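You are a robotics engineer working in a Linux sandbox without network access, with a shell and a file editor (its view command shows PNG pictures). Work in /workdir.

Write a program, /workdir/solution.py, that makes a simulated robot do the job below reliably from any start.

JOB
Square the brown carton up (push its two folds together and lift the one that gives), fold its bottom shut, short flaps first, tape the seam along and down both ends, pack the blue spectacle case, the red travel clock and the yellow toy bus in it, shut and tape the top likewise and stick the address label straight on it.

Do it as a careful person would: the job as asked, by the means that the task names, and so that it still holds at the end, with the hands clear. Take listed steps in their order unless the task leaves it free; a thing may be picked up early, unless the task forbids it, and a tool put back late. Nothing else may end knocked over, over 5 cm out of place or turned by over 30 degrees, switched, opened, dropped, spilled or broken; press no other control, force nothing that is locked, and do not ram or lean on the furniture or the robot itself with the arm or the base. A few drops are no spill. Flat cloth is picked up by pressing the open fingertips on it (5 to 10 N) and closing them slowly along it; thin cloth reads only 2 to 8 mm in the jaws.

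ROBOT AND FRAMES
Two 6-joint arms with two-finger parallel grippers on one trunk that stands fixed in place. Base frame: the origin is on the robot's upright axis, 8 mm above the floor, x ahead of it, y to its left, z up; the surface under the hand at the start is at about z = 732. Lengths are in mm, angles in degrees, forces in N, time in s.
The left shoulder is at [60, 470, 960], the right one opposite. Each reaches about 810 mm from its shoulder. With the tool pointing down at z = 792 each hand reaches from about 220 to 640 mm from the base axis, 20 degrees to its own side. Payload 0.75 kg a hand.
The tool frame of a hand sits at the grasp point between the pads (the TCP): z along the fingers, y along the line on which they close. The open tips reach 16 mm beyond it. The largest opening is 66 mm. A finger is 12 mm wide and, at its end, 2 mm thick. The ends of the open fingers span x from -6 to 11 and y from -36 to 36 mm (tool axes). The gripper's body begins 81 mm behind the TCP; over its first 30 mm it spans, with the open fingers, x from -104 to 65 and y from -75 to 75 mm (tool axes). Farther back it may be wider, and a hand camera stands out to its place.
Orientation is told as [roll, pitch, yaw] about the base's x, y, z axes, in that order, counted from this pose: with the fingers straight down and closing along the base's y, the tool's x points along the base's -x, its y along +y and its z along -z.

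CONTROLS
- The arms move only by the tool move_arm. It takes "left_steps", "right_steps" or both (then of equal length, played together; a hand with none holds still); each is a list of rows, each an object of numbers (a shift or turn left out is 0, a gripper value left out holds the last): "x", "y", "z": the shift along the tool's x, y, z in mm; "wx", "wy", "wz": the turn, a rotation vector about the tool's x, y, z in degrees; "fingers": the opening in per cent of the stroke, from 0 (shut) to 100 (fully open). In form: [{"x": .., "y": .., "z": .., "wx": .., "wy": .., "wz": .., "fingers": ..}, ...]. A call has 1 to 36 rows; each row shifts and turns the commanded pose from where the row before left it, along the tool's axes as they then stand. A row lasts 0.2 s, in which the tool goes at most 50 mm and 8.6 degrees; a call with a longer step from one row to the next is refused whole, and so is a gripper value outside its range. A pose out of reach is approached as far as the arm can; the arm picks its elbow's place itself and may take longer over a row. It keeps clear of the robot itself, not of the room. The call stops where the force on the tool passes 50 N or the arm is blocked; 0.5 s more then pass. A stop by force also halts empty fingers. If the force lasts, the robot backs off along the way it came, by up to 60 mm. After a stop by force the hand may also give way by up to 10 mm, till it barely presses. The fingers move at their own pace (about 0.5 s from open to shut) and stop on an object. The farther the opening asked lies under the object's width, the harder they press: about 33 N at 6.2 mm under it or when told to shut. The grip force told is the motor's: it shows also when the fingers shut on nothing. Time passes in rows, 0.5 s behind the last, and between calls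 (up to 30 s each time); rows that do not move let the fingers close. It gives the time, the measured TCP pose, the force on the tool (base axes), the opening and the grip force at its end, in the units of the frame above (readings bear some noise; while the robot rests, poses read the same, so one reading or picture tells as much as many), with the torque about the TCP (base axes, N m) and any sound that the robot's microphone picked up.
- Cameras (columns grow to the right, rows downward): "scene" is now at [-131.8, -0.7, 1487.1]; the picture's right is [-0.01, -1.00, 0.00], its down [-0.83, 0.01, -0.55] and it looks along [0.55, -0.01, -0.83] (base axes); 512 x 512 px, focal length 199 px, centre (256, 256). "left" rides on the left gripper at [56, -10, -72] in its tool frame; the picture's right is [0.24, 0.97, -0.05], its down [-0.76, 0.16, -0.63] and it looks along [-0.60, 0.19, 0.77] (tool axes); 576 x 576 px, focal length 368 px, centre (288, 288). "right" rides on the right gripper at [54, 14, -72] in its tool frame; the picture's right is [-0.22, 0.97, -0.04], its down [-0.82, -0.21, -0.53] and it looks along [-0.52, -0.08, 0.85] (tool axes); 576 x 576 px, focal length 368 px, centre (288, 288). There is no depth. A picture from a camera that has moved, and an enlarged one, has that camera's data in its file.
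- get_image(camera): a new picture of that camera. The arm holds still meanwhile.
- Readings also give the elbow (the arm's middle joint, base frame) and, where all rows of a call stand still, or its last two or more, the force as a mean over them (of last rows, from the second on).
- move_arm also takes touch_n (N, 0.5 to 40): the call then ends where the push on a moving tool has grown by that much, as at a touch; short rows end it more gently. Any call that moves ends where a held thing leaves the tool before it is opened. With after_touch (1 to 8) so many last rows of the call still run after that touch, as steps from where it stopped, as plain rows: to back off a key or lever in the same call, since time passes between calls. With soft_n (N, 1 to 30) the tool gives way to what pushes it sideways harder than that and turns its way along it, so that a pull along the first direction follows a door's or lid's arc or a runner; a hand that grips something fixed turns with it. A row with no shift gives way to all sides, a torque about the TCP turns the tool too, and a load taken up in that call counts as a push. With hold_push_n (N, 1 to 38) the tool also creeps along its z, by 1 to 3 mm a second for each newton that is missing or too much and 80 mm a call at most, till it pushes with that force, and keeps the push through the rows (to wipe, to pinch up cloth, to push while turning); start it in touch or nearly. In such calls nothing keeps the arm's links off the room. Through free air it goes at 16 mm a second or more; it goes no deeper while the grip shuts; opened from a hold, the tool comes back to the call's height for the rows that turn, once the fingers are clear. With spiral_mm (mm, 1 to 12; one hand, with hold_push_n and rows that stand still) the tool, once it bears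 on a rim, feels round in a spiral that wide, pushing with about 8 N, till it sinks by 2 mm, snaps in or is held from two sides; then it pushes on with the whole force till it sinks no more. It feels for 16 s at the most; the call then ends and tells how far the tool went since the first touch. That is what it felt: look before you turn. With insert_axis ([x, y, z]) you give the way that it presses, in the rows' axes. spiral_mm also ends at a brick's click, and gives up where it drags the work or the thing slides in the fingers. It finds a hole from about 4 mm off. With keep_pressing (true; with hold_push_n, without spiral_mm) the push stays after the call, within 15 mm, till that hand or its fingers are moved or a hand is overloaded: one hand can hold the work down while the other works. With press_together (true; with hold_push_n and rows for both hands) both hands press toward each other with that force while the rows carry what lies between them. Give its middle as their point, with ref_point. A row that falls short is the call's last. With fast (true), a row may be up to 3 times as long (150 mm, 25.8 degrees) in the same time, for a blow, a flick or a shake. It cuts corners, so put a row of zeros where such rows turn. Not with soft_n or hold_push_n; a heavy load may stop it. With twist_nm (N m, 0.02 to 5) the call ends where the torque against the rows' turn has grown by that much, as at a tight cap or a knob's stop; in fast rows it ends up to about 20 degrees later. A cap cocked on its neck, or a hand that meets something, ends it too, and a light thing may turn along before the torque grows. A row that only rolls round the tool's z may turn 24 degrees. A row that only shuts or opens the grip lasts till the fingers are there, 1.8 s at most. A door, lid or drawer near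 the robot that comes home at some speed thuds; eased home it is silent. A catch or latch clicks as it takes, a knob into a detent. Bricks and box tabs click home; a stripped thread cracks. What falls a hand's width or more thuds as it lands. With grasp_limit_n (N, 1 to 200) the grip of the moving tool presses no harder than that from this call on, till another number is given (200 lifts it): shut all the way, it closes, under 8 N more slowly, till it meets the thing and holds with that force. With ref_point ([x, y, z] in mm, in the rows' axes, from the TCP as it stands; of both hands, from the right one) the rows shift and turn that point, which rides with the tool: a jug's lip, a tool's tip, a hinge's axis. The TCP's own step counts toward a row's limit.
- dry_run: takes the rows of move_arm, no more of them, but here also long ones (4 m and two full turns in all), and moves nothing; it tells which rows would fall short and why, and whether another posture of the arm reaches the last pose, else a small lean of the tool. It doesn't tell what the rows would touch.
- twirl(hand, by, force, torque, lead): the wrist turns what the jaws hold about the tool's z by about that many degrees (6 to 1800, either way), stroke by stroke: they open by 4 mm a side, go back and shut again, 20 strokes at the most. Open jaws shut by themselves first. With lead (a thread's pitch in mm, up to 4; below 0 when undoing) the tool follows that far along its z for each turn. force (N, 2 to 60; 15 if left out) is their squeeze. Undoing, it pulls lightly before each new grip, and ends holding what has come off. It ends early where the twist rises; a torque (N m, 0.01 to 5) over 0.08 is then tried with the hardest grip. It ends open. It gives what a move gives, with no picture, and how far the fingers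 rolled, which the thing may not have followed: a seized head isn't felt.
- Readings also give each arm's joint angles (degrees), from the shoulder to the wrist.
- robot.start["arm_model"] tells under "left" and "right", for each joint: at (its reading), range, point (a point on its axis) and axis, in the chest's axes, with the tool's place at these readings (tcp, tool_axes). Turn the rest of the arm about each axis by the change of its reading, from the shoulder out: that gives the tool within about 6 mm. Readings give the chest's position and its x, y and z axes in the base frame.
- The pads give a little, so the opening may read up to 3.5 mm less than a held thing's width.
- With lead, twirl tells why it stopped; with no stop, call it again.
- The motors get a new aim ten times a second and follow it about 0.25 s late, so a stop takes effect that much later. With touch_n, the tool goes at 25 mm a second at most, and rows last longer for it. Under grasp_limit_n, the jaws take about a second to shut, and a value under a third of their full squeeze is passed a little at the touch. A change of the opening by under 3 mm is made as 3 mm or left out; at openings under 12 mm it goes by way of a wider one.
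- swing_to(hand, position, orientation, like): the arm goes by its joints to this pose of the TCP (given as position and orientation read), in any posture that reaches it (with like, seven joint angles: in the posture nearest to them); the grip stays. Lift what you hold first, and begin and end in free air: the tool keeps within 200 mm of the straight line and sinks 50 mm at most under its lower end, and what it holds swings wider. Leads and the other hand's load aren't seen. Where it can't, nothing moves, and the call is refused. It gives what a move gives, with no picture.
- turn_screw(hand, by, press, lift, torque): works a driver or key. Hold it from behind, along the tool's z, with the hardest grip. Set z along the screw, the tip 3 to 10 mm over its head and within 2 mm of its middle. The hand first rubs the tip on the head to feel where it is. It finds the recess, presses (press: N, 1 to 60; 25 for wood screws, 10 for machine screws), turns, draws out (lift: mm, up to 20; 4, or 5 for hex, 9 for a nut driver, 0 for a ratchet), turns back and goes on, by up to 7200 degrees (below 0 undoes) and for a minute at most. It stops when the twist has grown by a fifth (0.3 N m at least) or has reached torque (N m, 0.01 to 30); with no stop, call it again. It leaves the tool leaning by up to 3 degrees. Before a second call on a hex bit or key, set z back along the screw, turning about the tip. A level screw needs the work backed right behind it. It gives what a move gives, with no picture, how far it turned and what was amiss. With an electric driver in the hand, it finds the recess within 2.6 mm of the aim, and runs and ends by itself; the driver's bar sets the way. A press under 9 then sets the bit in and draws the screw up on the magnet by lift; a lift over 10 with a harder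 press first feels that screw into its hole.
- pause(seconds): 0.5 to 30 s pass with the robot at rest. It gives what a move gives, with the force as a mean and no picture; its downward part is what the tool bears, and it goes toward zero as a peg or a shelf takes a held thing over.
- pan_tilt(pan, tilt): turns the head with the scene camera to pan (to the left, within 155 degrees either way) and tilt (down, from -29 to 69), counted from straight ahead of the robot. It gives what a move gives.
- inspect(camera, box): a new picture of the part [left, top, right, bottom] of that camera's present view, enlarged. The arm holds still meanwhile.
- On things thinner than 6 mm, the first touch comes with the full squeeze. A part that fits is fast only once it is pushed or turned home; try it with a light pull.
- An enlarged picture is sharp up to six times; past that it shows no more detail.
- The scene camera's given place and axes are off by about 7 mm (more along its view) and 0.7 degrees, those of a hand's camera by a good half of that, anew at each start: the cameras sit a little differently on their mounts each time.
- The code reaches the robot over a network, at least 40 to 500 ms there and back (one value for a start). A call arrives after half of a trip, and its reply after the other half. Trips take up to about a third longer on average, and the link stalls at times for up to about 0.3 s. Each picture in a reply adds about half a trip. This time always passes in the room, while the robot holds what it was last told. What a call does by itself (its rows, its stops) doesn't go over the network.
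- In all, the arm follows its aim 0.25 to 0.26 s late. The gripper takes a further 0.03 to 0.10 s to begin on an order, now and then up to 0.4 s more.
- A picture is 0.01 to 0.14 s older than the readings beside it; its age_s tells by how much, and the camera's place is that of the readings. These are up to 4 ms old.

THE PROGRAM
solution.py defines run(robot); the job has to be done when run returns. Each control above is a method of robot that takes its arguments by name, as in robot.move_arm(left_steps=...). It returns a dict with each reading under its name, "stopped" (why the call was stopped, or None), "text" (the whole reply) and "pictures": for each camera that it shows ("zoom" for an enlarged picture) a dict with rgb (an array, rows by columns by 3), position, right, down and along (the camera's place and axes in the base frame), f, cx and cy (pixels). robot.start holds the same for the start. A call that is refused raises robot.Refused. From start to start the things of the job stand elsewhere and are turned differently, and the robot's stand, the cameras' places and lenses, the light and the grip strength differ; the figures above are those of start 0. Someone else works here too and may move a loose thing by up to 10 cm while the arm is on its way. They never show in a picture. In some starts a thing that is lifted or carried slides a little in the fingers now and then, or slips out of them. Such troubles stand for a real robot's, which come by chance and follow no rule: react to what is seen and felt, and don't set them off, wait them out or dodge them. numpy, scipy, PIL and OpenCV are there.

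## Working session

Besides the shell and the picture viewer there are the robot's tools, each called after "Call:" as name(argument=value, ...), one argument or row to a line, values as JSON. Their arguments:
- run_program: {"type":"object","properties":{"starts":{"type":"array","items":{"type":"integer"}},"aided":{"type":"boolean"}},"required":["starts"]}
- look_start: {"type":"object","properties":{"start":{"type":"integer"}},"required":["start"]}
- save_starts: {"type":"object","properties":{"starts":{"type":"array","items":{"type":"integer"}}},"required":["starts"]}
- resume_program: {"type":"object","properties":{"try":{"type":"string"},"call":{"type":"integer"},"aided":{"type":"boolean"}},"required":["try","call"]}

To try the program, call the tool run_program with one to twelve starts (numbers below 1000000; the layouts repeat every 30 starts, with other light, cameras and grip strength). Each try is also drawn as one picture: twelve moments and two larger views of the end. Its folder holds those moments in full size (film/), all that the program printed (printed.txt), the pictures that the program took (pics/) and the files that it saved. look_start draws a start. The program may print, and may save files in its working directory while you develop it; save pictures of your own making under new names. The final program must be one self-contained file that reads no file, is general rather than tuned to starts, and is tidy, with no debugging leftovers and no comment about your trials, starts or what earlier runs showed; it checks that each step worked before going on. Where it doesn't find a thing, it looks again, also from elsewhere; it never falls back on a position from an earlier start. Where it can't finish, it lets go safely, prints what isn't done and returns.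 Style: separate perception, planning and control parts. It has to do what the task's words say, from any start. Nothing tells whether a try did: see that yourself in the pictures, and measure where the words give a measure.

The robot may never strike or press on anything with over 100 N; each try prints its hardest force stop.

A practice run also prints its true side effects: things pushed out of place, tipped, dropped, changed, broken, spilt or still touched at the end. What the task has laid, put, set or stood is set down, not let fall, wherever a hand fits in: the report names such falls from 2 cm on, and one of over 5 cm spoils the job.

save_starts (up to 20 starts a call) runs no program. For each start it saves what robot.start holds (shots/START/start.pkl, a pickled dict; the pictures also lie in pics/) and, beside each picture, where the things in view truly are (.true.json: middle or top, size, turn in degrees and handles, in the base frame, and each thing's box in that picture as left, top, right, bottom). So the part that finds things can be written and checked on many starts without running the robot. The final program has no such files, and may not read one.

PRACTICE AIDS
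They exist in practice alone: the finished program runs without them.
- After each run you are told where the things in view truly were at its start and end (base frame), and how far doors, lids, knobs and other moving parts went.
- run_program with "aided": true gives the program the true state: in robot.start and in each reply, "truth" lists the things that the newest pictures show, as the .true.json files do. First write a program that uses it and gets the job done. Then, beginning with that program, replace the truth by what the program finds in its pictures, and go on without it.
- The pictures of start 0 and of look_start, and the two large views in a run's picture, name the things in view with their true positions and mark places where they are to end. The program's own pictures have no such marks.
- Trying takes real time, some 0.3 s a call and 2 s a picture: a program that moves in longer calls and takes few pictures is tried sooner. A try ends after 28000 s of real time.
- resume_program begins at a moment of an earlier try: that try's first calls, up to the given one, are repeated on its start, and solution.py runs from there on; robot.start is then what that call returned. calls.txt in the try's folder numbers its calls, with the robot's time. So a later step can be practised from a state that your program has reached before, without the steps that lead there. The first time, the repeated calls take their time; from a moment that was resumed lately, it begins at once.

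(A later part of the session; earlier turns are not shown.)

```bash
cd /workdir && cat > dev/x_long.py <<'EOF'
def xlong(job):
    c=job.scene.carton; ways=plan_long_flaps(c,job.scene.boxes()).needed
    job.rig.move(step=9,**{s:w[1:4] for s,w in ways.items()})
    F={s:Flap(c,LONG_FLAPS[s],1) for s in SIDES}
    for a in (5,10,15,20,25,30,35,40,45,50,55,60):
        job.rig.move(step=9,**{s:Goal(tip_pose(F[s].spot(a),ways[s][0].pose.R),0,F[s].push(a)) for s in SIDES})
        job.rig.robot.get_image(camera='scene'); T=job.rig.robot.T
        print(a,*[f0([*F[s].hinge.local(job.arms[s].tip),*F[s].hinge.R.T@job.arms[s].force]) for s in SIDES],f0([T[f'brown carton {n}']['now'] for n in ('back bottom flap','front bottom flap','left wall','left bottom flap','right bottom flap')]),T['brown carton']['yaw'])
EOF
python3 build.py xlong '078_start6' 129 dev/x_long.py; sed -n '/def lead/,/^$/p;/STIFF/p;/^HAND_BLOCKS/,/^$/p' src/b_robot.py
```

```text
/workdir/runs/078_start6 []
STIFFNESS = vec(90, 330, 160, 62, 90, 20)           # of the joints, N m per radian
HAND_BLOCKS = [((-22, -75, -113), (15, 75, -81)),   # in tool axes: rail, motor, bracket, camera
               ((-46, -30, -185), (25, 30, -105)),
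               ((-125, -26, -160), (-40, 26, -91)),
               ((15, -18, -95), (65, 18, -66))]

    def lead(self, q, moving, push, load):
        """How far the command must lie beyond the angles q for the soft joints to get there.

        return SAG * own + friction + np.degrees(added / STIFFNESS)
```

Call:
resume_program(
  try="078_start6",
  call=129,
  aided=true,
)

```text
start 6: the program ran to its end; ended at 421 s after 25 calls; force stops 0; side effects: wj carton back bottom is still touched; wj carton front bottom is still touched; picture: runs/080_start6/film.png
truly, at the start (base frame, mm): brown carton middle [453.0, -69.0, 736.0], turned -77.0 degrees; blue spectacle case middle [570.0, 219.0, 751.0], turned 59.0 degrees; brown carton inside top [409.0, -79.0, 807.0], turned -77.0 degrees; red travel clock middle [398.0, 332.0, 747.0], turned -32.0 degrees; yellow toy bus middle [454.0, 198.0, 753.0], turned -152.0 degrees; address label middle [596.0, 51.0, 809.0], turned -87.0 degrees; brown carton left bottom flap middle [364.0, -53.0, 742.0], turned to 0.0 degrees (shut 90.0, open 0.0); brown carton front bottom flap middle [368.0, -88.0, 736.0], turned to 0.0 degrees (shut 90.0, open 0.0); brown carton left wall middle [445.0, -35.0, 742.0], turned to 2.0 degrees (shut 90.0, open 0.0); brown carton back bottom flap middle [399.0, -225.0, 744.0], turned to 0.0 degrees (shut 90.0, open 0.0); brown carton back wall middle [483.0, -206.0, 744.0], turned to 178.0 degrees (shut 90.0, open 0.0); brown carton left top flap middle [525.0, -17.0, 742.0], turned to 0.0 degrees (shut 90.0, open 0.0); brown carton front top flap middle [537.0, -50.0, 736.0], turned to 0.0 degrees (shut 90.0, open 0.0); brown carton back top flap middle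 [568.0, -187.0, 744.0], turned to 0.0 degrees (shut 90.0, open 0.0); label feeder middle [622.0, 53.0, 771.0], turned -87.0 degrees
truly, at the end (base frame, mm): brown carton middle [375.0, -159.0, 855.0], turned -36.0 degrees; blue spectacle case middle [570.0, 219.0, 751.0], turned 59.0 degrees; red travel clock middle [398.0, 332.0, 747.0], turned -32.0 degrees; yellow toy bus middle [454.0, 198.0, 753.0], turned -152.0 degrees; address label middle [596.0, 51.0, 809.0], turned -87.0 degrees; brown carton back bottom flap middle [449.0, -67.0, 931.0], turned to 44.8 degrees (shut 90.0, open 0.0); brown carton front bottom flap middle [392.0, -134.0, 925.0], turned to 58.0 degrees (shut 90.0, open 0.0); brown carton right bottom flap middle [478.0, -143.0, 901.0], turned to 92.0 degrees (shut 90.0, open 0.0); brown carton left bottom flap middle [361.0, -62.0, 900.0], turned to 92.7 degrees (shut 90.0, open 0.0); brown carton back wall middle [464.0, -46.0, 855.0], turned to 92.8 degrees (shut 90.0, open 0.0); brown carton left wall middle [333.0, -40.0, 855.0], turned to 87.2 degrees (shut 90.0, open 0.0); brown carton front top flap middle [375.0, -158.0, 769.0], turned to 1.7 degrees (shut 90.0, open 0.0); brown carton back top flap middle [464.0, -47.0, 769.0], turned to 0.7 degrees (shut 90.0, open 0.0); brown carton left top flap middle [332.0, -40.0, 773.0], turned to -0.8 degrees (shut 90.0, open 0.0); label feeder middle [622.0, 53.0, 771.0], turned -87.0 degrees; red tape gun middle [534.0, -480.0, 763.0], turned -31.0 degrees
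truly, parts that move: brown carton left bottom flap turns from 90 (shut) to 0 (open) degrees: 0 at the start, 0 to 92.8 on the way, 92.7 at the end; brown carton front bottom flap turns from 90 (shut) to 0 (open) degrees: 0 at the start, -0.4 to 58 on the way, 58 at the end; brown carton left wall turns from 90 (shut) to 0 (open) degrees: 2 at the start, 2 to 87.5 on the way, 87.2 at the end; brown carton back bottom flap turns from 90 (shut) to 0 (open) degrees: 0 at the start, -0.8 to 44.8 on the way, 44.8 at the end; brown carton back wall turns from 90 (shut) to 0 (open) degrees: 178 at the start, 92.5 to 178 on the way, 92.8 at the end; brown carton left top flap turns from 90 (shut) to 0 (open) degrees: 0 at the start, -0.8 to 0 on the way, -0.8 at the end; brown carton front top flap turns from 90 (shut) to 0 (open) degrees: 0 at the start, -0.6 to 1.8 on the way, 1.7 at the end; brown carton back top flap turns from 90 (shut) to 0 (open) degrees: 0 at the start, 0 to 3.2 on the way, 0.7 at the end
5 [-1, -8, 47, 6, -3, 1] [0, -3, 48, 0, -6, 0] [6, 8, 87, 93, 92] -38.0
10 [0, -3, 47, 5, -4, 1] [2, 2, 46, 2, -6, 0] [9, 11, 87, 93, 92] -37.0
15 [-1, -1, 46, 6, -4, 1] [4, 5, 46, 2, -7, 1] [11, 12, 87, 93, 92] -36.0
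20 [-1, 1, 46, 6, -6, 1] [5, 9, 45, 0, -9, 0] [13, 15, 87, 93, 92] -36.0
25 [-1, 3, 45, 5, -6, 0] [4, 12, 45, 0, -9, 3] [17, 16, 87, 93, 92] -36.0
30 [-2, 4, 44, 9, -7, 4] [5, 17, 44, 0, -11, 3] [19, 21, 87, 93, 92] -36.0
35 [-3, 5, 44, 8, -8, 4] [4, 19, 43, 0, -9, 5] [19, 26, 87, 93, 92] -36.0
40 [-4, 7, 43, 7, -8, 6] [4, 23, 40, 0, -9, 5] [20, 33, 87, 93, 92] -36.0
45 [-4, 10, 43, 5, -8, 6] [4, 27, 37, 2, -9, 4] [23, 41, 87, 93, 92] -36.0
50 [-4, 13, 41, 5, -7, 8] [4, 29, 34, 1, -9, 4] [28, 46, 87, 93, 92] -36.0
55 [-5, 17, 38, 3, -6, 8] [3, 32, 31, -1, -9, 4] [36, 52, 87, 93, 92] -36.0
60 [-5, 22, 35, 0, -5, 9] [3, 35, 27, 0, -7, 5] [44, 58, 87, 93, 92] -36.0
```

```bash
cd /workdir && cat > dev/inside.py <<'EOF'
from cp import *
for run in sys.argv[1:]:
    T={}; done=False
    for f in sorted(glob.glob(f'/workdir/runs/{run}/p*_*.pkl')):
        t=pickle.load(open(f,'rb'))['truth']; T.update(t)
        if 'is_packed' in f: done=True
        g=lambda n:np.array(T[n]['centre'])
        if done and 'blue spectacle case' in t and 'brown carton' in t:
            mid=(g('brown carton')+g('brown carton back wall'))/2; F=upright(*mid[:2],mid[2]-47,T['brown carton']['yaw'])
            s=' '.join(f"{n.split()[-1]}{f0(F.local(g(n)))} y{wrap(T[n]['yaw']-F.yaw-90,180):.0f} t{T[n].get('tilt')}" for n in ('blue spectacle case','yellow toy bus','red travel clock'))+' '+str([round(T.get(f'brown carton {k} top flap',{}).get('now',0)) for k in ('left','right')])
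            if s!=globals().get('last'): print(run,f.split('/')[-1][:4],s.replace(', ',','))
            last=s
    print([T[n]['size'] for n in ('blue spectacle case','yellow toy bus','red travel clock')])
EOF
cd dev; python3 inside.py 078_start22 078_start3 071_start12 | cut -c1-150
```

```text
078_start22 p275 case[-464,154,12] y47 t0 bus[-256,36,15] y-34 t0 clock[-409,230,7] y-53 t0 [1,0]
078_start22 p292 case[-464,154,12] y47 t0 bus[-256,36,15] y-34 t0 clock[-339,249,7] y-53 t0 [1,0]
078_start22 p300 case[-455,158,12] y47 t0 bus[-256,36,15] y-34 t0 clock[-339,249,7] y-53 t0 [1,0]
078_start22 p307 case[-443,178,12] y53 t0 bus[-256,36,15] y-34 t0 clock[-339,249,7] y-53 t0 [1,0]
078_start22 p321 case[-361,338,12] y-77 t0 bus[-256,36,15] y-34 t0 clock[-339,249,7] y-53 t0 [1,0]
078_start22 p331 case[14,23,212] y-89 t11 bus[-255,36,15] y-34 t0 clock[-337,249,7] y-53 t0 [1,0]
078_start22 p340 case[14,24,19] y-90 t0 bus[-254,36,15] y-34 t0 clock[-336,249,7] y-53 t0 [1,0]
078_start22 p345 case[15,23,19] y-90 t0 bus[-252,35,15] y-34 t0 clock[-335,248,7] y-53 t0 [1,0]
078_start22 p350 case[15,23,19] y-90 t0 bus[15,-27,209] y89 t15 clock[-335,248,7] y-53 t0 [1,0]
078_start22 p359 case[14,25,19] y89 t0 bus[14,-34,21] y89 t3 clock[-335,247,7] y-53 t0 [1,0]
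078_start22 p369 case[14,25,19] y89 t0 bus[14,-35,21] y89 t3 clock[2,-1,245] y-3 t10 [1,0]
078_start22 p379 case[14,25,19] y89 t0 bus[14,-35,21] y88 t3 clock[5,-3,53] y-3 t5 [1,0]
078_start22 p392 case[15,25,19] y89 t0 bus[14,-35,21] y89 t3 clock[0,-2,53] y-3 t5 [1,0]
078_start22 p395 case[15,25,19] y89 t0 bus[14,-35,21] y89 t3 clock[0,-2,53] y-3 t5 [87,73]
078_start22 p402 case[16,25,19] y89 t0 bus[13,-35,20] y88 t3 clock[-5,-3,53] y-3 t5 [87,73]
078_start22 p405 case[15,25,19] y89 t0 bus[13,-35,20] y88 t3 clock[-6,-3,53] y-3 t5 [92,77]
078_start22 p412 case[16,26,19] y89 t0 bus[13,-34,20] y88 t3 clock[-9,-2,52] y-2 t4 [92,77]
078_start22 p415 case[15,26,19] y89 t0 bus[13,-34,20] y88 t3 clock[-10,-2,52] y-2 t4 [97,78]
078_start22 p422 case[15,42,19] y-89 t0 bus[10,-15,20] y-84 t3 clock[-17,29,49] y6 t0 [97,78]
078_start22 p425 case[15,42,19] y-89 t0 bus[10,-15,20] y-84 t3 clock[-17,29,49] y6 t0 [96,78]
078_start22 p432 case[18,13,-1] y-90 t42 bus[10,-23,33] y-87 t42 clock[-18,33,20] y-2 t42 [96,78]
078_start22 p434 case[17,13,0] y-90 t42 bus[10,-24,34] y-88 t42 clock[-18,32,20] y-3 t42 [96,78]
078_start22 p435 case[17,13,0] y-90 t42 bus[10,-23,32] y-88 t42 clock[-19,33,20] y-3 t42 [96,78]
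078_start22 p439 case[17,13,-1] y-90 t41 bus[9,-23,32] y-88 t42 clock[-18,33,20] y-2 t41 [96,78]
078_start22 p440 case[17,14,-1] y-90 t41 bus[9,-23,32] y-88 t42 clock[-18,34,20] y-2 t41 [96,78]
078_start22 p444 case[18,14,-1] y-90 t41 bus[10,-23,32] y-88 t42 clock[-19,34,20] y-2 t41 [96,78]
[[154.0, 55.0, 35.0], [104.0, 44.0, 42.0], [57.0, 57.0, 26.0]]
078_start3 p313 case[-137,167,11] y-7 t0 bus[-237,262,16] y-45 t0 clock[-34,244,7] y41 t0 [0,0]
078_start3 p316 case[-137,168,11] y-7 t0 bus[-237,264,16] y-45 t0 clock[-34,245,7] y41 t0 [0,0]
078_start3 p321 case[13,21,213] y-88 t10 bus[-237,264,16] y-45 t0 clock[-34,245,7] y41 t0 [0,0]
078_start3 p329 case[17,22,18] y-89 t0 bus[-237,262,16] y-45 t0 clock[-33,244,7] y41 t0 [0,0]
078_start3 p334 case[18,20,18] y-89 t0 bus[-236,261,16] y-45 t0 clock[-33,243,7] y41 t0 [0,0]
078_start3 p339 case[18,20,18] y-89 t0 bus[7,-31,222] y-89 t17 clock[-33,243,7] y41 t0 [0,0]
078_start3 p349 case[21,31,18] y85 t0 bus[7,-36,21] y-90 t3 clock[-29,244,7] y40 t0 [0,0]
078_start3 p354 case[21,32,18] y85 t0 bus[6,-35,21] y-90 t3 clock[-29,245,7] y40 t0 [0,0]
078_start3 p359 case[21,32,18] y85 t0 bus[6,-35,21] y-90 t3 clock[6,-9,255] y-1 t10 [0,0]
078_start3 p370 case[21,32,18] y85 t0 bus[4,-34,21] y-90 t3 clock[-13,-1,52] y14 t8 [0,0]
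078_start3 p381 case[19,32,18] y85 t0 bus[4,-33,21] y-89 t3 clock[-16,4,52] y17 t9 [0,0]
078_start3 p384 case[21,31,18] y85 t0 bus[5,-34,21] y-89 t3 clock[-14,3,52] y17 t9 [64,74]
078_start3 p391 case[23,32,18] y85 t0 bus[7,-35,21] y-87 t3 clock[-9,4,52] y15 t9 [64,74]
078_start3 p394 case[21,32,18] y85 t0 bus[5,-34,21] y-87 t3 clock[-11,5,52] y15 t9 [67,76]
078_start3 p401 case[21,32,18] y85 t0 bus[5,-36,21] y-89 t3 clock[10,33,47] y12 t0 [67,76]
078_start3 p404 case[20,33,18] y85 t0 bus[4,-36,21] y-89 t3 clock[10,34,47] y12 t0 [83,81]
078_start3 p411 case[22,42,18] y86 t0 bus[4,-26,21] y-88 t3 clock[12,44,47] y12 t0 [83,81]
078_start3 p414 case[22,34,18] y86 t0 bus[4,-34,21] y-88 t3 clock[11,35,47] y12 t0 [84,85]
078_start3 p419 case[21,34,18] y85 t0 bus[3,-34,21] y-88 t3 clock[11,36,47] y11 t0 [84,85]
078_start3 p427 case[22,33,18] y85 t0 bus[4,-35,21] y-88 t3 clock[11,35,47] y11 t0 [86,86]
078_start3 p517 case[19,34,18] y86 t0 bus[1,-35,21] y-88 t3 clock[8,35,47] y12 t0 [86,86]
078_start3 p527 case[22,33,18] y86 t0 bus[5,-36,21] y-88 t3 clock[11,34,47] y12 t0 [90,90]
078_start3 p619 case[24,34,18] y85 t0 bus[5,-36,21] y-88 t3 clock[12,35,47] y11 t0 [90,90]
078_start3 p629 case[22,34,18] y85 t0 bus[4,-36,21] y-88 t3 clock[11,35,47] y11 t0 [90,90]
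078_start3 p652 case[22,33,18] y86 t0 bus[4,-36,21] y-87 t3 clock[11,35,47] y12 t0 [90,90]
[[146.0, 53.0, 33.0], [107.0, 45.0, 43.0], [57.0, 57.0, 25.0]]
071_start12 p252 case[-288,203,14] y73 t0 bus[-242,438,15] y-49 t0 clock[-166,138,7] y14 t0 [1,0]
071_start12 p255 case[-287,204,14] y73 t0 bus[-241,438,15] y-49 t0 clock[-165,139,7] y14 t0 [1,0]
071_start12 p260 case[17,15,214] y89 t11 bus[-241,438,15] y-49 t0 clock[-165,139,7] y14 t0 [1,0]
071_start12 p269 case[18,20,21] y-90 t0 bus[-243,437,15] y-49 t0 clock[-166,138,7] y14 t0 [1,0]
071_start12 p279 case[17,20,21] y-90 t0 bus[8,-35,216] y89 t17 clock[-167,138,7] y14 t0 [1,0]
071_start12 p288 case[21,28,21] y88 t0 bus[7,-38,20] y86 t3 clock[-164,140,7] y13 t0 [1,0]
071_start12 p293 case[19,28,21] y88 t0 bus[6,-38,20] y86 t3 clock[-166,140,7] y13 t0 [1,0]
071_start12 p298 case[19,28,21] y88 t0 bus[6,-38,20] y86 t3 clock[1,-5,248] y89 t9 [1,0]
071_start12 p309 case[19,26,21] y88 t0 bus[4,-38,20] y85 t3 clock[4,-3,54] y88 t1 [1,0]
071_start12 p313 case[20,27,21] y88 t0 bus[5,-38,20] y85 t3 clock[4,-3,54] y88 t1 [-1,0]
071_start12 p320 case[19,27,21] y88 t0 bus[6,-38,20] y86 t3 clock[4,-2,54] y88 t1 [-1,0]
071_start12 p323 case[19,27,21] y88 t0 bus[7,-38,20] y86 t3 clock[5,-2,54] y88 t1 [90,75]
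071_start12 p330 case[18,27,21] y89 t0 bus[7,-38,20] y86 t3 clock[4,-2,54] y89 t1 [90,75]
071_start12 p333 case[19,27,21] y89 t0 bus[7,-38,20] y86 t3 clock[5,-2,54] y89 t1 [98,80]
071_start12 p338 case[23,31,21] y89 t0 bus[9,-32,20] y86 t3 clock[8,3,54] y89 t1 [98,80]
071_start12 p341 case[19,27,21] y89 t0 bus[6,-36,20] y86 t3 clock[4,-2,54] y89 t1 [98,87]
071_start12 p362 case[18,27,21] y89 t0 bus[6,-36,20] y86 t3 clock[3,-1,54] y89 t1 [98,90]
071_start12 p376 case[19,28,21] y89 t0 bus[6,-36,20] y87 t3 clock[4,-1,54] y89 t1 [98,90]
071_start12 p402 case[19,27,21] y89 t0 bus[7,-37,20] y86 t3 clock[4,0,54] y89 t1 [98,90]
071_start12 p445 case[19,25,21] y89 t0 bus[7,-38,20] y86 t3 clock[4,-2,54] y89 t1 [98,90]
[[150.0, 54.0, 39.0], [101.0, 42.0, 40.0], [52.0, 52.0, 26.0]]
```

```bash
cd /workdir && cat > tmp/e1.py <<'EOF'
import sys; sys.path.insert(0,'dev')
from sub import *
sub('j_','''    def __init__(self, carton, k, sense):
        self.hinge, self.rest, self.sense = carton._replace(corner=90).hinge(k), carton.flaps[k], sense
''','''    def __init__(self, carton, k, sense, along=0.0):
        self.hinge = carton._replace(corner=90).hinge(k).shifted(along * carton.base.R[:, 0])
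        self.rest, self.sense = carton.flaps[k], sense
''')
sub('j_','''SPREAD = -38.0      # where the long flaps rest for packing
''','''SPREAD, FOLDED = -38.0, 47.0        # where the long flaps rest for packing, and once they have been folded down
''')
between('j_','def plan_short_flaps','def plan_spreading','''def plan_short_flaps(carton, boxes, pinching=SIDES):
    """Each hand folds its short flap in with one finger. One that is to pinch it ends astride of flap and wall."""
    def ways(side):
        flap, depth = Flap(carton, SHORT_FLAPS[side], 1), PINCH_DEPTH if side in pinching else 4
        for axes in over_short_flap(carton, side):
            closing = axes[:, 1] * np.sign(axes[:, 1] @ flap.hinge.R[:, 1])
            spots = flap.stroke((25, 50, 70, 90)) + [
                (flap.hinge.at((0, inside, height)), -down * UP) for inside, height, down in
                ((37, -depth, 6), (34, -depth, 6), (42, 0, 0), (42, 80, 0))]
            yield [Goal(tip_pose(spot - closing * width / 2 - 6 * axes[:, 0], axes), width, push)
                   for (spot, push), width in zip(spots, [0] * 6 + [30] + [WIDEST] * 5)]

    return choose_ways(ways, boxes)


def long_strokes(carton, side, along=0.0):
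    """Ways in which a hand can fold its long flap down, pushing it so far along the seam from its middle."""
    flap = Flap(carton, LONG_FLAPS[side], 1, along)
    spots = flap.stroke((15, 30, 45, 60, 75, 92)) + [(flap.spot(55, 6), NO_PUSH), (flap.spot(65, 70), NO_PUSH)]
    for axes in over_long_flap(carton, side, (35, 40, 28), (12, 22)):
        yield [Goal(tip_pose(spot, axes), 0, push) for spot, push in spots]


def in_turn(plan, carton, holder):
    """A plan in which one hand goes first, and then holds the carton down against the other's push."""
    if not plan:
        return plan
    first, second = plan.option[holder], plan.option[OTHER[holder]]
    hold = first[-3]._replace(push=carton.base.R @ (0, -2 * SIDES[holder], -19))
    return plan._replace(option={holder: first[:-2] + [hold] * (len(second) - 3) + first[-2:],
                                 OTHER[holder]: second[:1] * (len(first) - 3) + second})


def plan_long_flaps(carton, boxes):
    """The hands push the long flaps down from opposite sides, so that the carton stays where it is."""
    plan = choose_ways(functools.partial(long_strokes, carton), boxes, 0)
    ahead = carton.flaps[BACK] - carton.flaps[FRONT]
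    return in_turn(plan, carton, 'left' if ahead > 0 else 'right') if abs(ahead) > 20 else plan


def plan_first_long_flap(carton, boxes, holder):
    """One hand keeps its short flap down, which would jam the long ones, while the other folds its long flap."""
    def ways(side):
        if side == holder:
            for lean in (36, 30, 42, 24):
                above, down = pressing(carton.rim.at((-88 * sign, 34 * sign, -3)),
                                       tool_axes(inward(carton.base, side), lean), 36, -8 * UP, 95)
                yield [above, down, down._replace(push=NO_PUSH), above]
        else:
            for along in (60, 40, 20, 0):
                yield from long_strokes(carton, side, -sign * along)

    sign = SIDES[holder]
    return in_turn(choose_ways(ways, boxes, 36), carton, holder)


''')
between('q_','    def bend_flaps','''    @persistent
    def spread_flaps''','''    def push_through(self, ways):
        """Lead both hands through their goals, pushing harder with one that trails. At a jam they go back."""
        efforts = dict.fromkeys(SIDES, 1.0)
        for index in range(1, len(ways['left'])):
            goals = {side: way[index] for side, way in ways.items()}
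            for _ in range(4):
                moved = self.rig.move(step=9, **{side: goal._replace(push=efforts[side] * goal.push)
                                                 for side, goal in goals.items()})
                trails = {side: self.arms[side].shortfall @ unit(goal.push) for side, goal in goals.items()
                          if norm(goal.push[:2]) > 0.2 * norm(goal.push)}
                slow = [side for side, trail in trails.items() if trail > 9 and efforts[side] < 2.1]
                if not (moved and slow):
                    break
                efforts.update({side: efforts[side] + 0.3 for side in slow})
            if not moved or max(trails.values(), default=0) > 24:
                self.rig.move(step=9, **{side: way[:max(index - 1, 1)][::-1] for side, way in ways.items()})
                return False
        return True

    def bend_flaps(self, planner, needs, rests, pinches=None):
        """Carry out a stroke of both hands, whose last two goals lead away again; gives the angles of the flaps.

        `rests` tells at what angles it should leave which flaps."""
        carton = self.settle(needs)
        ways = planner(carton, self.scene.boxes()).needed
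        self.travel_both({side: way[0] for side, way in ways.items()})
        self.check_unmoved(self.find_carton(carton, shear=0).base, carton.base)
        flaps = carton.flaps
        if self.push_through({side: way[:-2] for side, way in ways.items()}):
            flaps = vec(*[rests.get(k, angle) for k, angle in enumerate(flaps)])
            if pinches:
                self.rig.grip(**pinches)
                self.rig.grip(**dict.fromkeys(pinches, WIDEST))
            self.rig.move(step=12, **{side: way[-2:] for side, way in ways.items()})
        self.scene.carton = carton._replace(flaps=np.min([carton.flaps, flaps, np.zeros(4)], 0))
        self.park(*SIDES)
        return self.find_carton(carton._replace(flaps=flaps, corner=89.0), bend=100).flaps[list(rests)]

    @persistent
    def pinch_short_flaps(self, pinches):
        """Fold both flaps in and pinch one or both far past square, so that they stay down."""
        rests = {k: 90 if side in pinches else max(self.scene.carton.flaps[k], 58) for side, k in SHORT_FLAPS.items()}
        angles = self.bend_flaps(functools.partial(plan_short_flaps, pinching=pinches), closing_slacks, rests, pinches)
        if angles.min() < 35:
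            raise Mishap('a short flap has not gone in')
        return angles

    def fold_short_flaps(self):
        """The bottom's must not rise inside. Of the top's, only one can be pinched past what is packed."""
        for attempt, allowed in enumerate((1, 3, 5, 8, 11, 16)):
            carton = self.scene.carton
            if carton.under:
                lacking = 90 - self.pinch_short_flaps({'right' if attempt % 3 == 2 else 'left': 8 if attempt else 11}).max()
            else:
                pinches = {side: 14 if 45 < carton.flaps[k] < 86 else 19 for side, k in SHORT_FLAPS.items()}
                lacking = np.maximum(90 - self.pinch_short_flaps(pinches), 0).sum() - 6
            if lacking < allowed:
                return
        raise Trouble('the short flaps do not stay down')

    @persistent
    def fold_long_flaps(self):
        """False if they jam against the short ones."""
        flaps = self.scene.carton.flaps
        holder = min(SIDES, key=lambda side: flaps[SHORT_FLAPS[side]])
        if self.scene.carton.under and max(flaps[[FRONT, BACK]]) < 28:
            planner = functools.partial(plan_first_long_flap, holder=holder)
            if self.bend_flaps(planner, closing_slacks, {LONG_FLAPS[OTHER[holder]]: FOLDED}).max() < 28:
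                return False
        angles = self.bend_flaps(plan_long_flaps, closing_slacks, {FRONT: FOLDED, BACK: FOLDED})
        if angles.min() < 34 and angles.max() > 20:
            raise Mishap('the long flaps do not stay in')
        return angles.max() > 20

    @persistent
    def fold_shut(self):
        self.fold_short_flaps()
        if not self.fold_long_flaps():
            raise Mishap('the long flaps jam')

''')
between('y_','    def shut_bottom','    tape_top','''    shut_top = shut_bottom = Folding.fold_shut
''')
sub('r_','for angle in (48, 90)]','for angle in (FOLDED, 90)]')
sub('k_','''    x = min(1.7 * lean - 31, 7 if thing.kind is CLOCK else LENGTH / 2 - thing.size[0] / 2 - 9)''','''    x = min(max(1.7 * lean - 31, 12), LENGTH / 2 - thing.size[0] / 2 - 9)''')
sub('k_','''    """Where an item is set down. Along the carton it lies so that the leaning hand is midway between the ends."""''','''    """Where an item is set down: toward the right end, which leaves room for the leaning hand and for the left flap."""''')
sub('r_','left=[tool @ upright(0, 0, -35, 0), entering, high]','left=[tool.shifted(35 * packed_pose(planned, thing, lean).R[:, 2]), entering, high]')
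EOF
python3 tmp/e1.py; OMP_NUM_THREADS=1 python3 dev/sim.py square_up: 0,3,22,15 2>&1 | cut -c1-140; grep -a "==" runs/078_start22/log.txt runs/078_start6/log.txt | cut -c6-60;  python3 build.py shut_top 078_start22 pack
```

```text
0 7s sim838 [395, -90, -44]   
3 17s sim925 [365, -170, -44]   
22 8s sim920 [395, -90, -44]   
15 26s sim960 [335, -150, -44]   
078_start22/log.txt:== get_ready done #67 t=135
078_start22/log.txt:== square_up done #140 t=326
078_start22/log.txt:== stand_up done #156 t=393
078_start22/log.txt:== shut_bottom done #176 t=477
078_start22/log.txt:== tape_bottom done #224 t=622
078_start22/log.txt:== turn_over done #245 t=703
078_start22/log.txt:== spread_flaps done #274 t=800
078_start22/log.txt:== pack done #380 t=1017
078_start6/log.txt:== get_ready done #62 t=116
078_start6/log.txt:== square_up done #78 t=177
078_start6/log.txt:== stand_up done #95 t=250
/workdir/runs/078_start22 ['#380']
```

```bash
cd /workdir && ls && wc -l src/*.py
```

```text
build.py
dev
pics
runs
shots
solution.py
src
start0
tmp
   160 src/a_geom.py
   177 src/b_robot.py
   178 src/c_picture.py
   175 src/d_match.py
   164 src/e_things.py
   137 src/f_carton.py
   213 src/g_scene.py
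   139 src/h_plan.py
   235 src/i_plan_steps.py
   296 src/j_plan_flaps.py
   112 src/k_plan_pack.py
    79 src/l_plan_gun.py
   173 src/m_control.py
   273 src/n_hands.py
   123 src/o_gun.py
   130 src/p_job.py
   177 src/q_job.py
   199 src/r_job.py
    44 src/y_main.py
    90 src/z_dev.py
  3274 total
```

Call:
resume_program(
  try="078_start22",
  call=380,
  aided=true,
)

```text
start 22: the program ran to its end; ended at 1289 s after 112 calls; force stops 0; side effects: none; picture: runs/081_start22/film.png
truly, at the start (base frame, mm): brown carton middle [442.0, -37.0, 741.0], turned -98.0 degrees; blue spectacle case middle [206.0, 353.0, 757.0], turned 89.0 degrees; brown carton inside top [398.0, -31.0, 813.0], turned -98.0 degrees; red travel clock middle [299.0, 363.0, 752.0], turned 169.0 degrees; yellow toy bus middle [257.0, 120.0, 760.0], turned 8.0 degrees; address label middle [486.0, 161.0, 815.0], turned -65.0 degrees; red tape gun middle [445.0, -460.0, 768.0], turned 57.0 degrees; label feeder middle [510.0, 172.0, 777.0], turned -65.0 degrees; brown carton left bottom flap middle [366.0, 9.0, 747.0], turned to 0.0 degrees (shut 90.0, open 0.0); brown carton right wall middle [418.0, -210.0, 744.0], turned to 2.0 degrees (shut 90.0, open 0.0); brown carton left wall middle [447.0, -2.0, 747.0], turned to 2.0 degrees (shut 90.0, open 0.0); brown carton right top flap middle [500.0, -222.0, 744.0], turned to -0.0 degrees (shut 90.0, open 0.0); brown carton front bottom flap middle [357.0, -25.0, 741.0], turned to 0.0 degrees (shut 90.0, open 0.0); brown carton back wall middle [423.0, -175.0, 750.0], turned to 178.0 degrees (shut 90.0, open 0.0); brown carton back top flap middle [508.0, -187.0, 750.0], turned to 0.0 degrees (shut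 90.0, open 0.0); brown carton back bottom flap middle [337.0, -163.0, 750.0], turned to 0.0 degrees (shut 90.0, open 0.0)
truly, at the end (base frame, mm): brown carton middle [387.0, -139.0, 792.0], turned -26.0 degrees; blue spectacle case middle [381.0, -186.0, 764.0], turned -26.0 degrees; red travel clock middle [347.0, -195.0, 797.0], turned 53.0 degrees; yellow toy bus middle [352.0, -242.0, 765.0], turned 151.0 degrees; address label middle [486.0, 161.0, 815.0], turned -65.0 degrees; brown carton back top flap middle [318.0, -287.0, 872.0], turned to -33.6 degrees (shut 90.0, open 0.0); red tape gun middle [449.0, -455.0, 768.0], turned 56.0 degrees; brown carton back wall middle [327.0, -269.0, 792.0], turned to 91.3 degrees (shut 90.0, open 0.0); brown carton right top flap middle [423.0, -236.0, 850.0], turned to 70.9 degrees (shut 90.0, open 0.0)
truly, parts that move: brown carton left bottom flap turns from 90 (shut) to 0 (open) degrees: 0 at the start, 0 to 158.6 on the way, 89.7 at the end; brown carton right wall turns from 90 (shut) to 0 (open) degrees: 2 at the start, 2 to 135 on the way, 88.7 at the end; brown carton left wall turns from 90 (shut) to 0 (open) degrees: 2 at the start, 2 to 135 on the way, 88.7 at the end; brown carton right top flap turns from 90 (shut) to 0 (open) degrees: -0 at the start, -0 to 120.6 on the way, 70.9 at the end; brown carton front bottom flap turns from 90 (shut) to 0 (open) degrees: 0 at the start, -1 to 90.4 on the way, 90 at the end; brown carton back wall turns from 90 (shut) to 0 (open) degrees: 178 at the start, 45 to 178 on the way, 91.3 at the end; brown carton back top flap turns from 90 (shut) to 0 (open) degrees: 0 at the start, -69.4 to 2.1 on the way, -33.6 at the end; brown carton back bottom flap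 turns from 90 (shut) to 0 (open) degrees: 0 at the start, -16.5 to 90.3 on the way, 90 at the end
Once more, since the long flaps jam.
Once more, since the long flaps jam.
Once more, since the long flaps jam.
FAILED shut_top #492 Trouble('there is no room for the hands')
```

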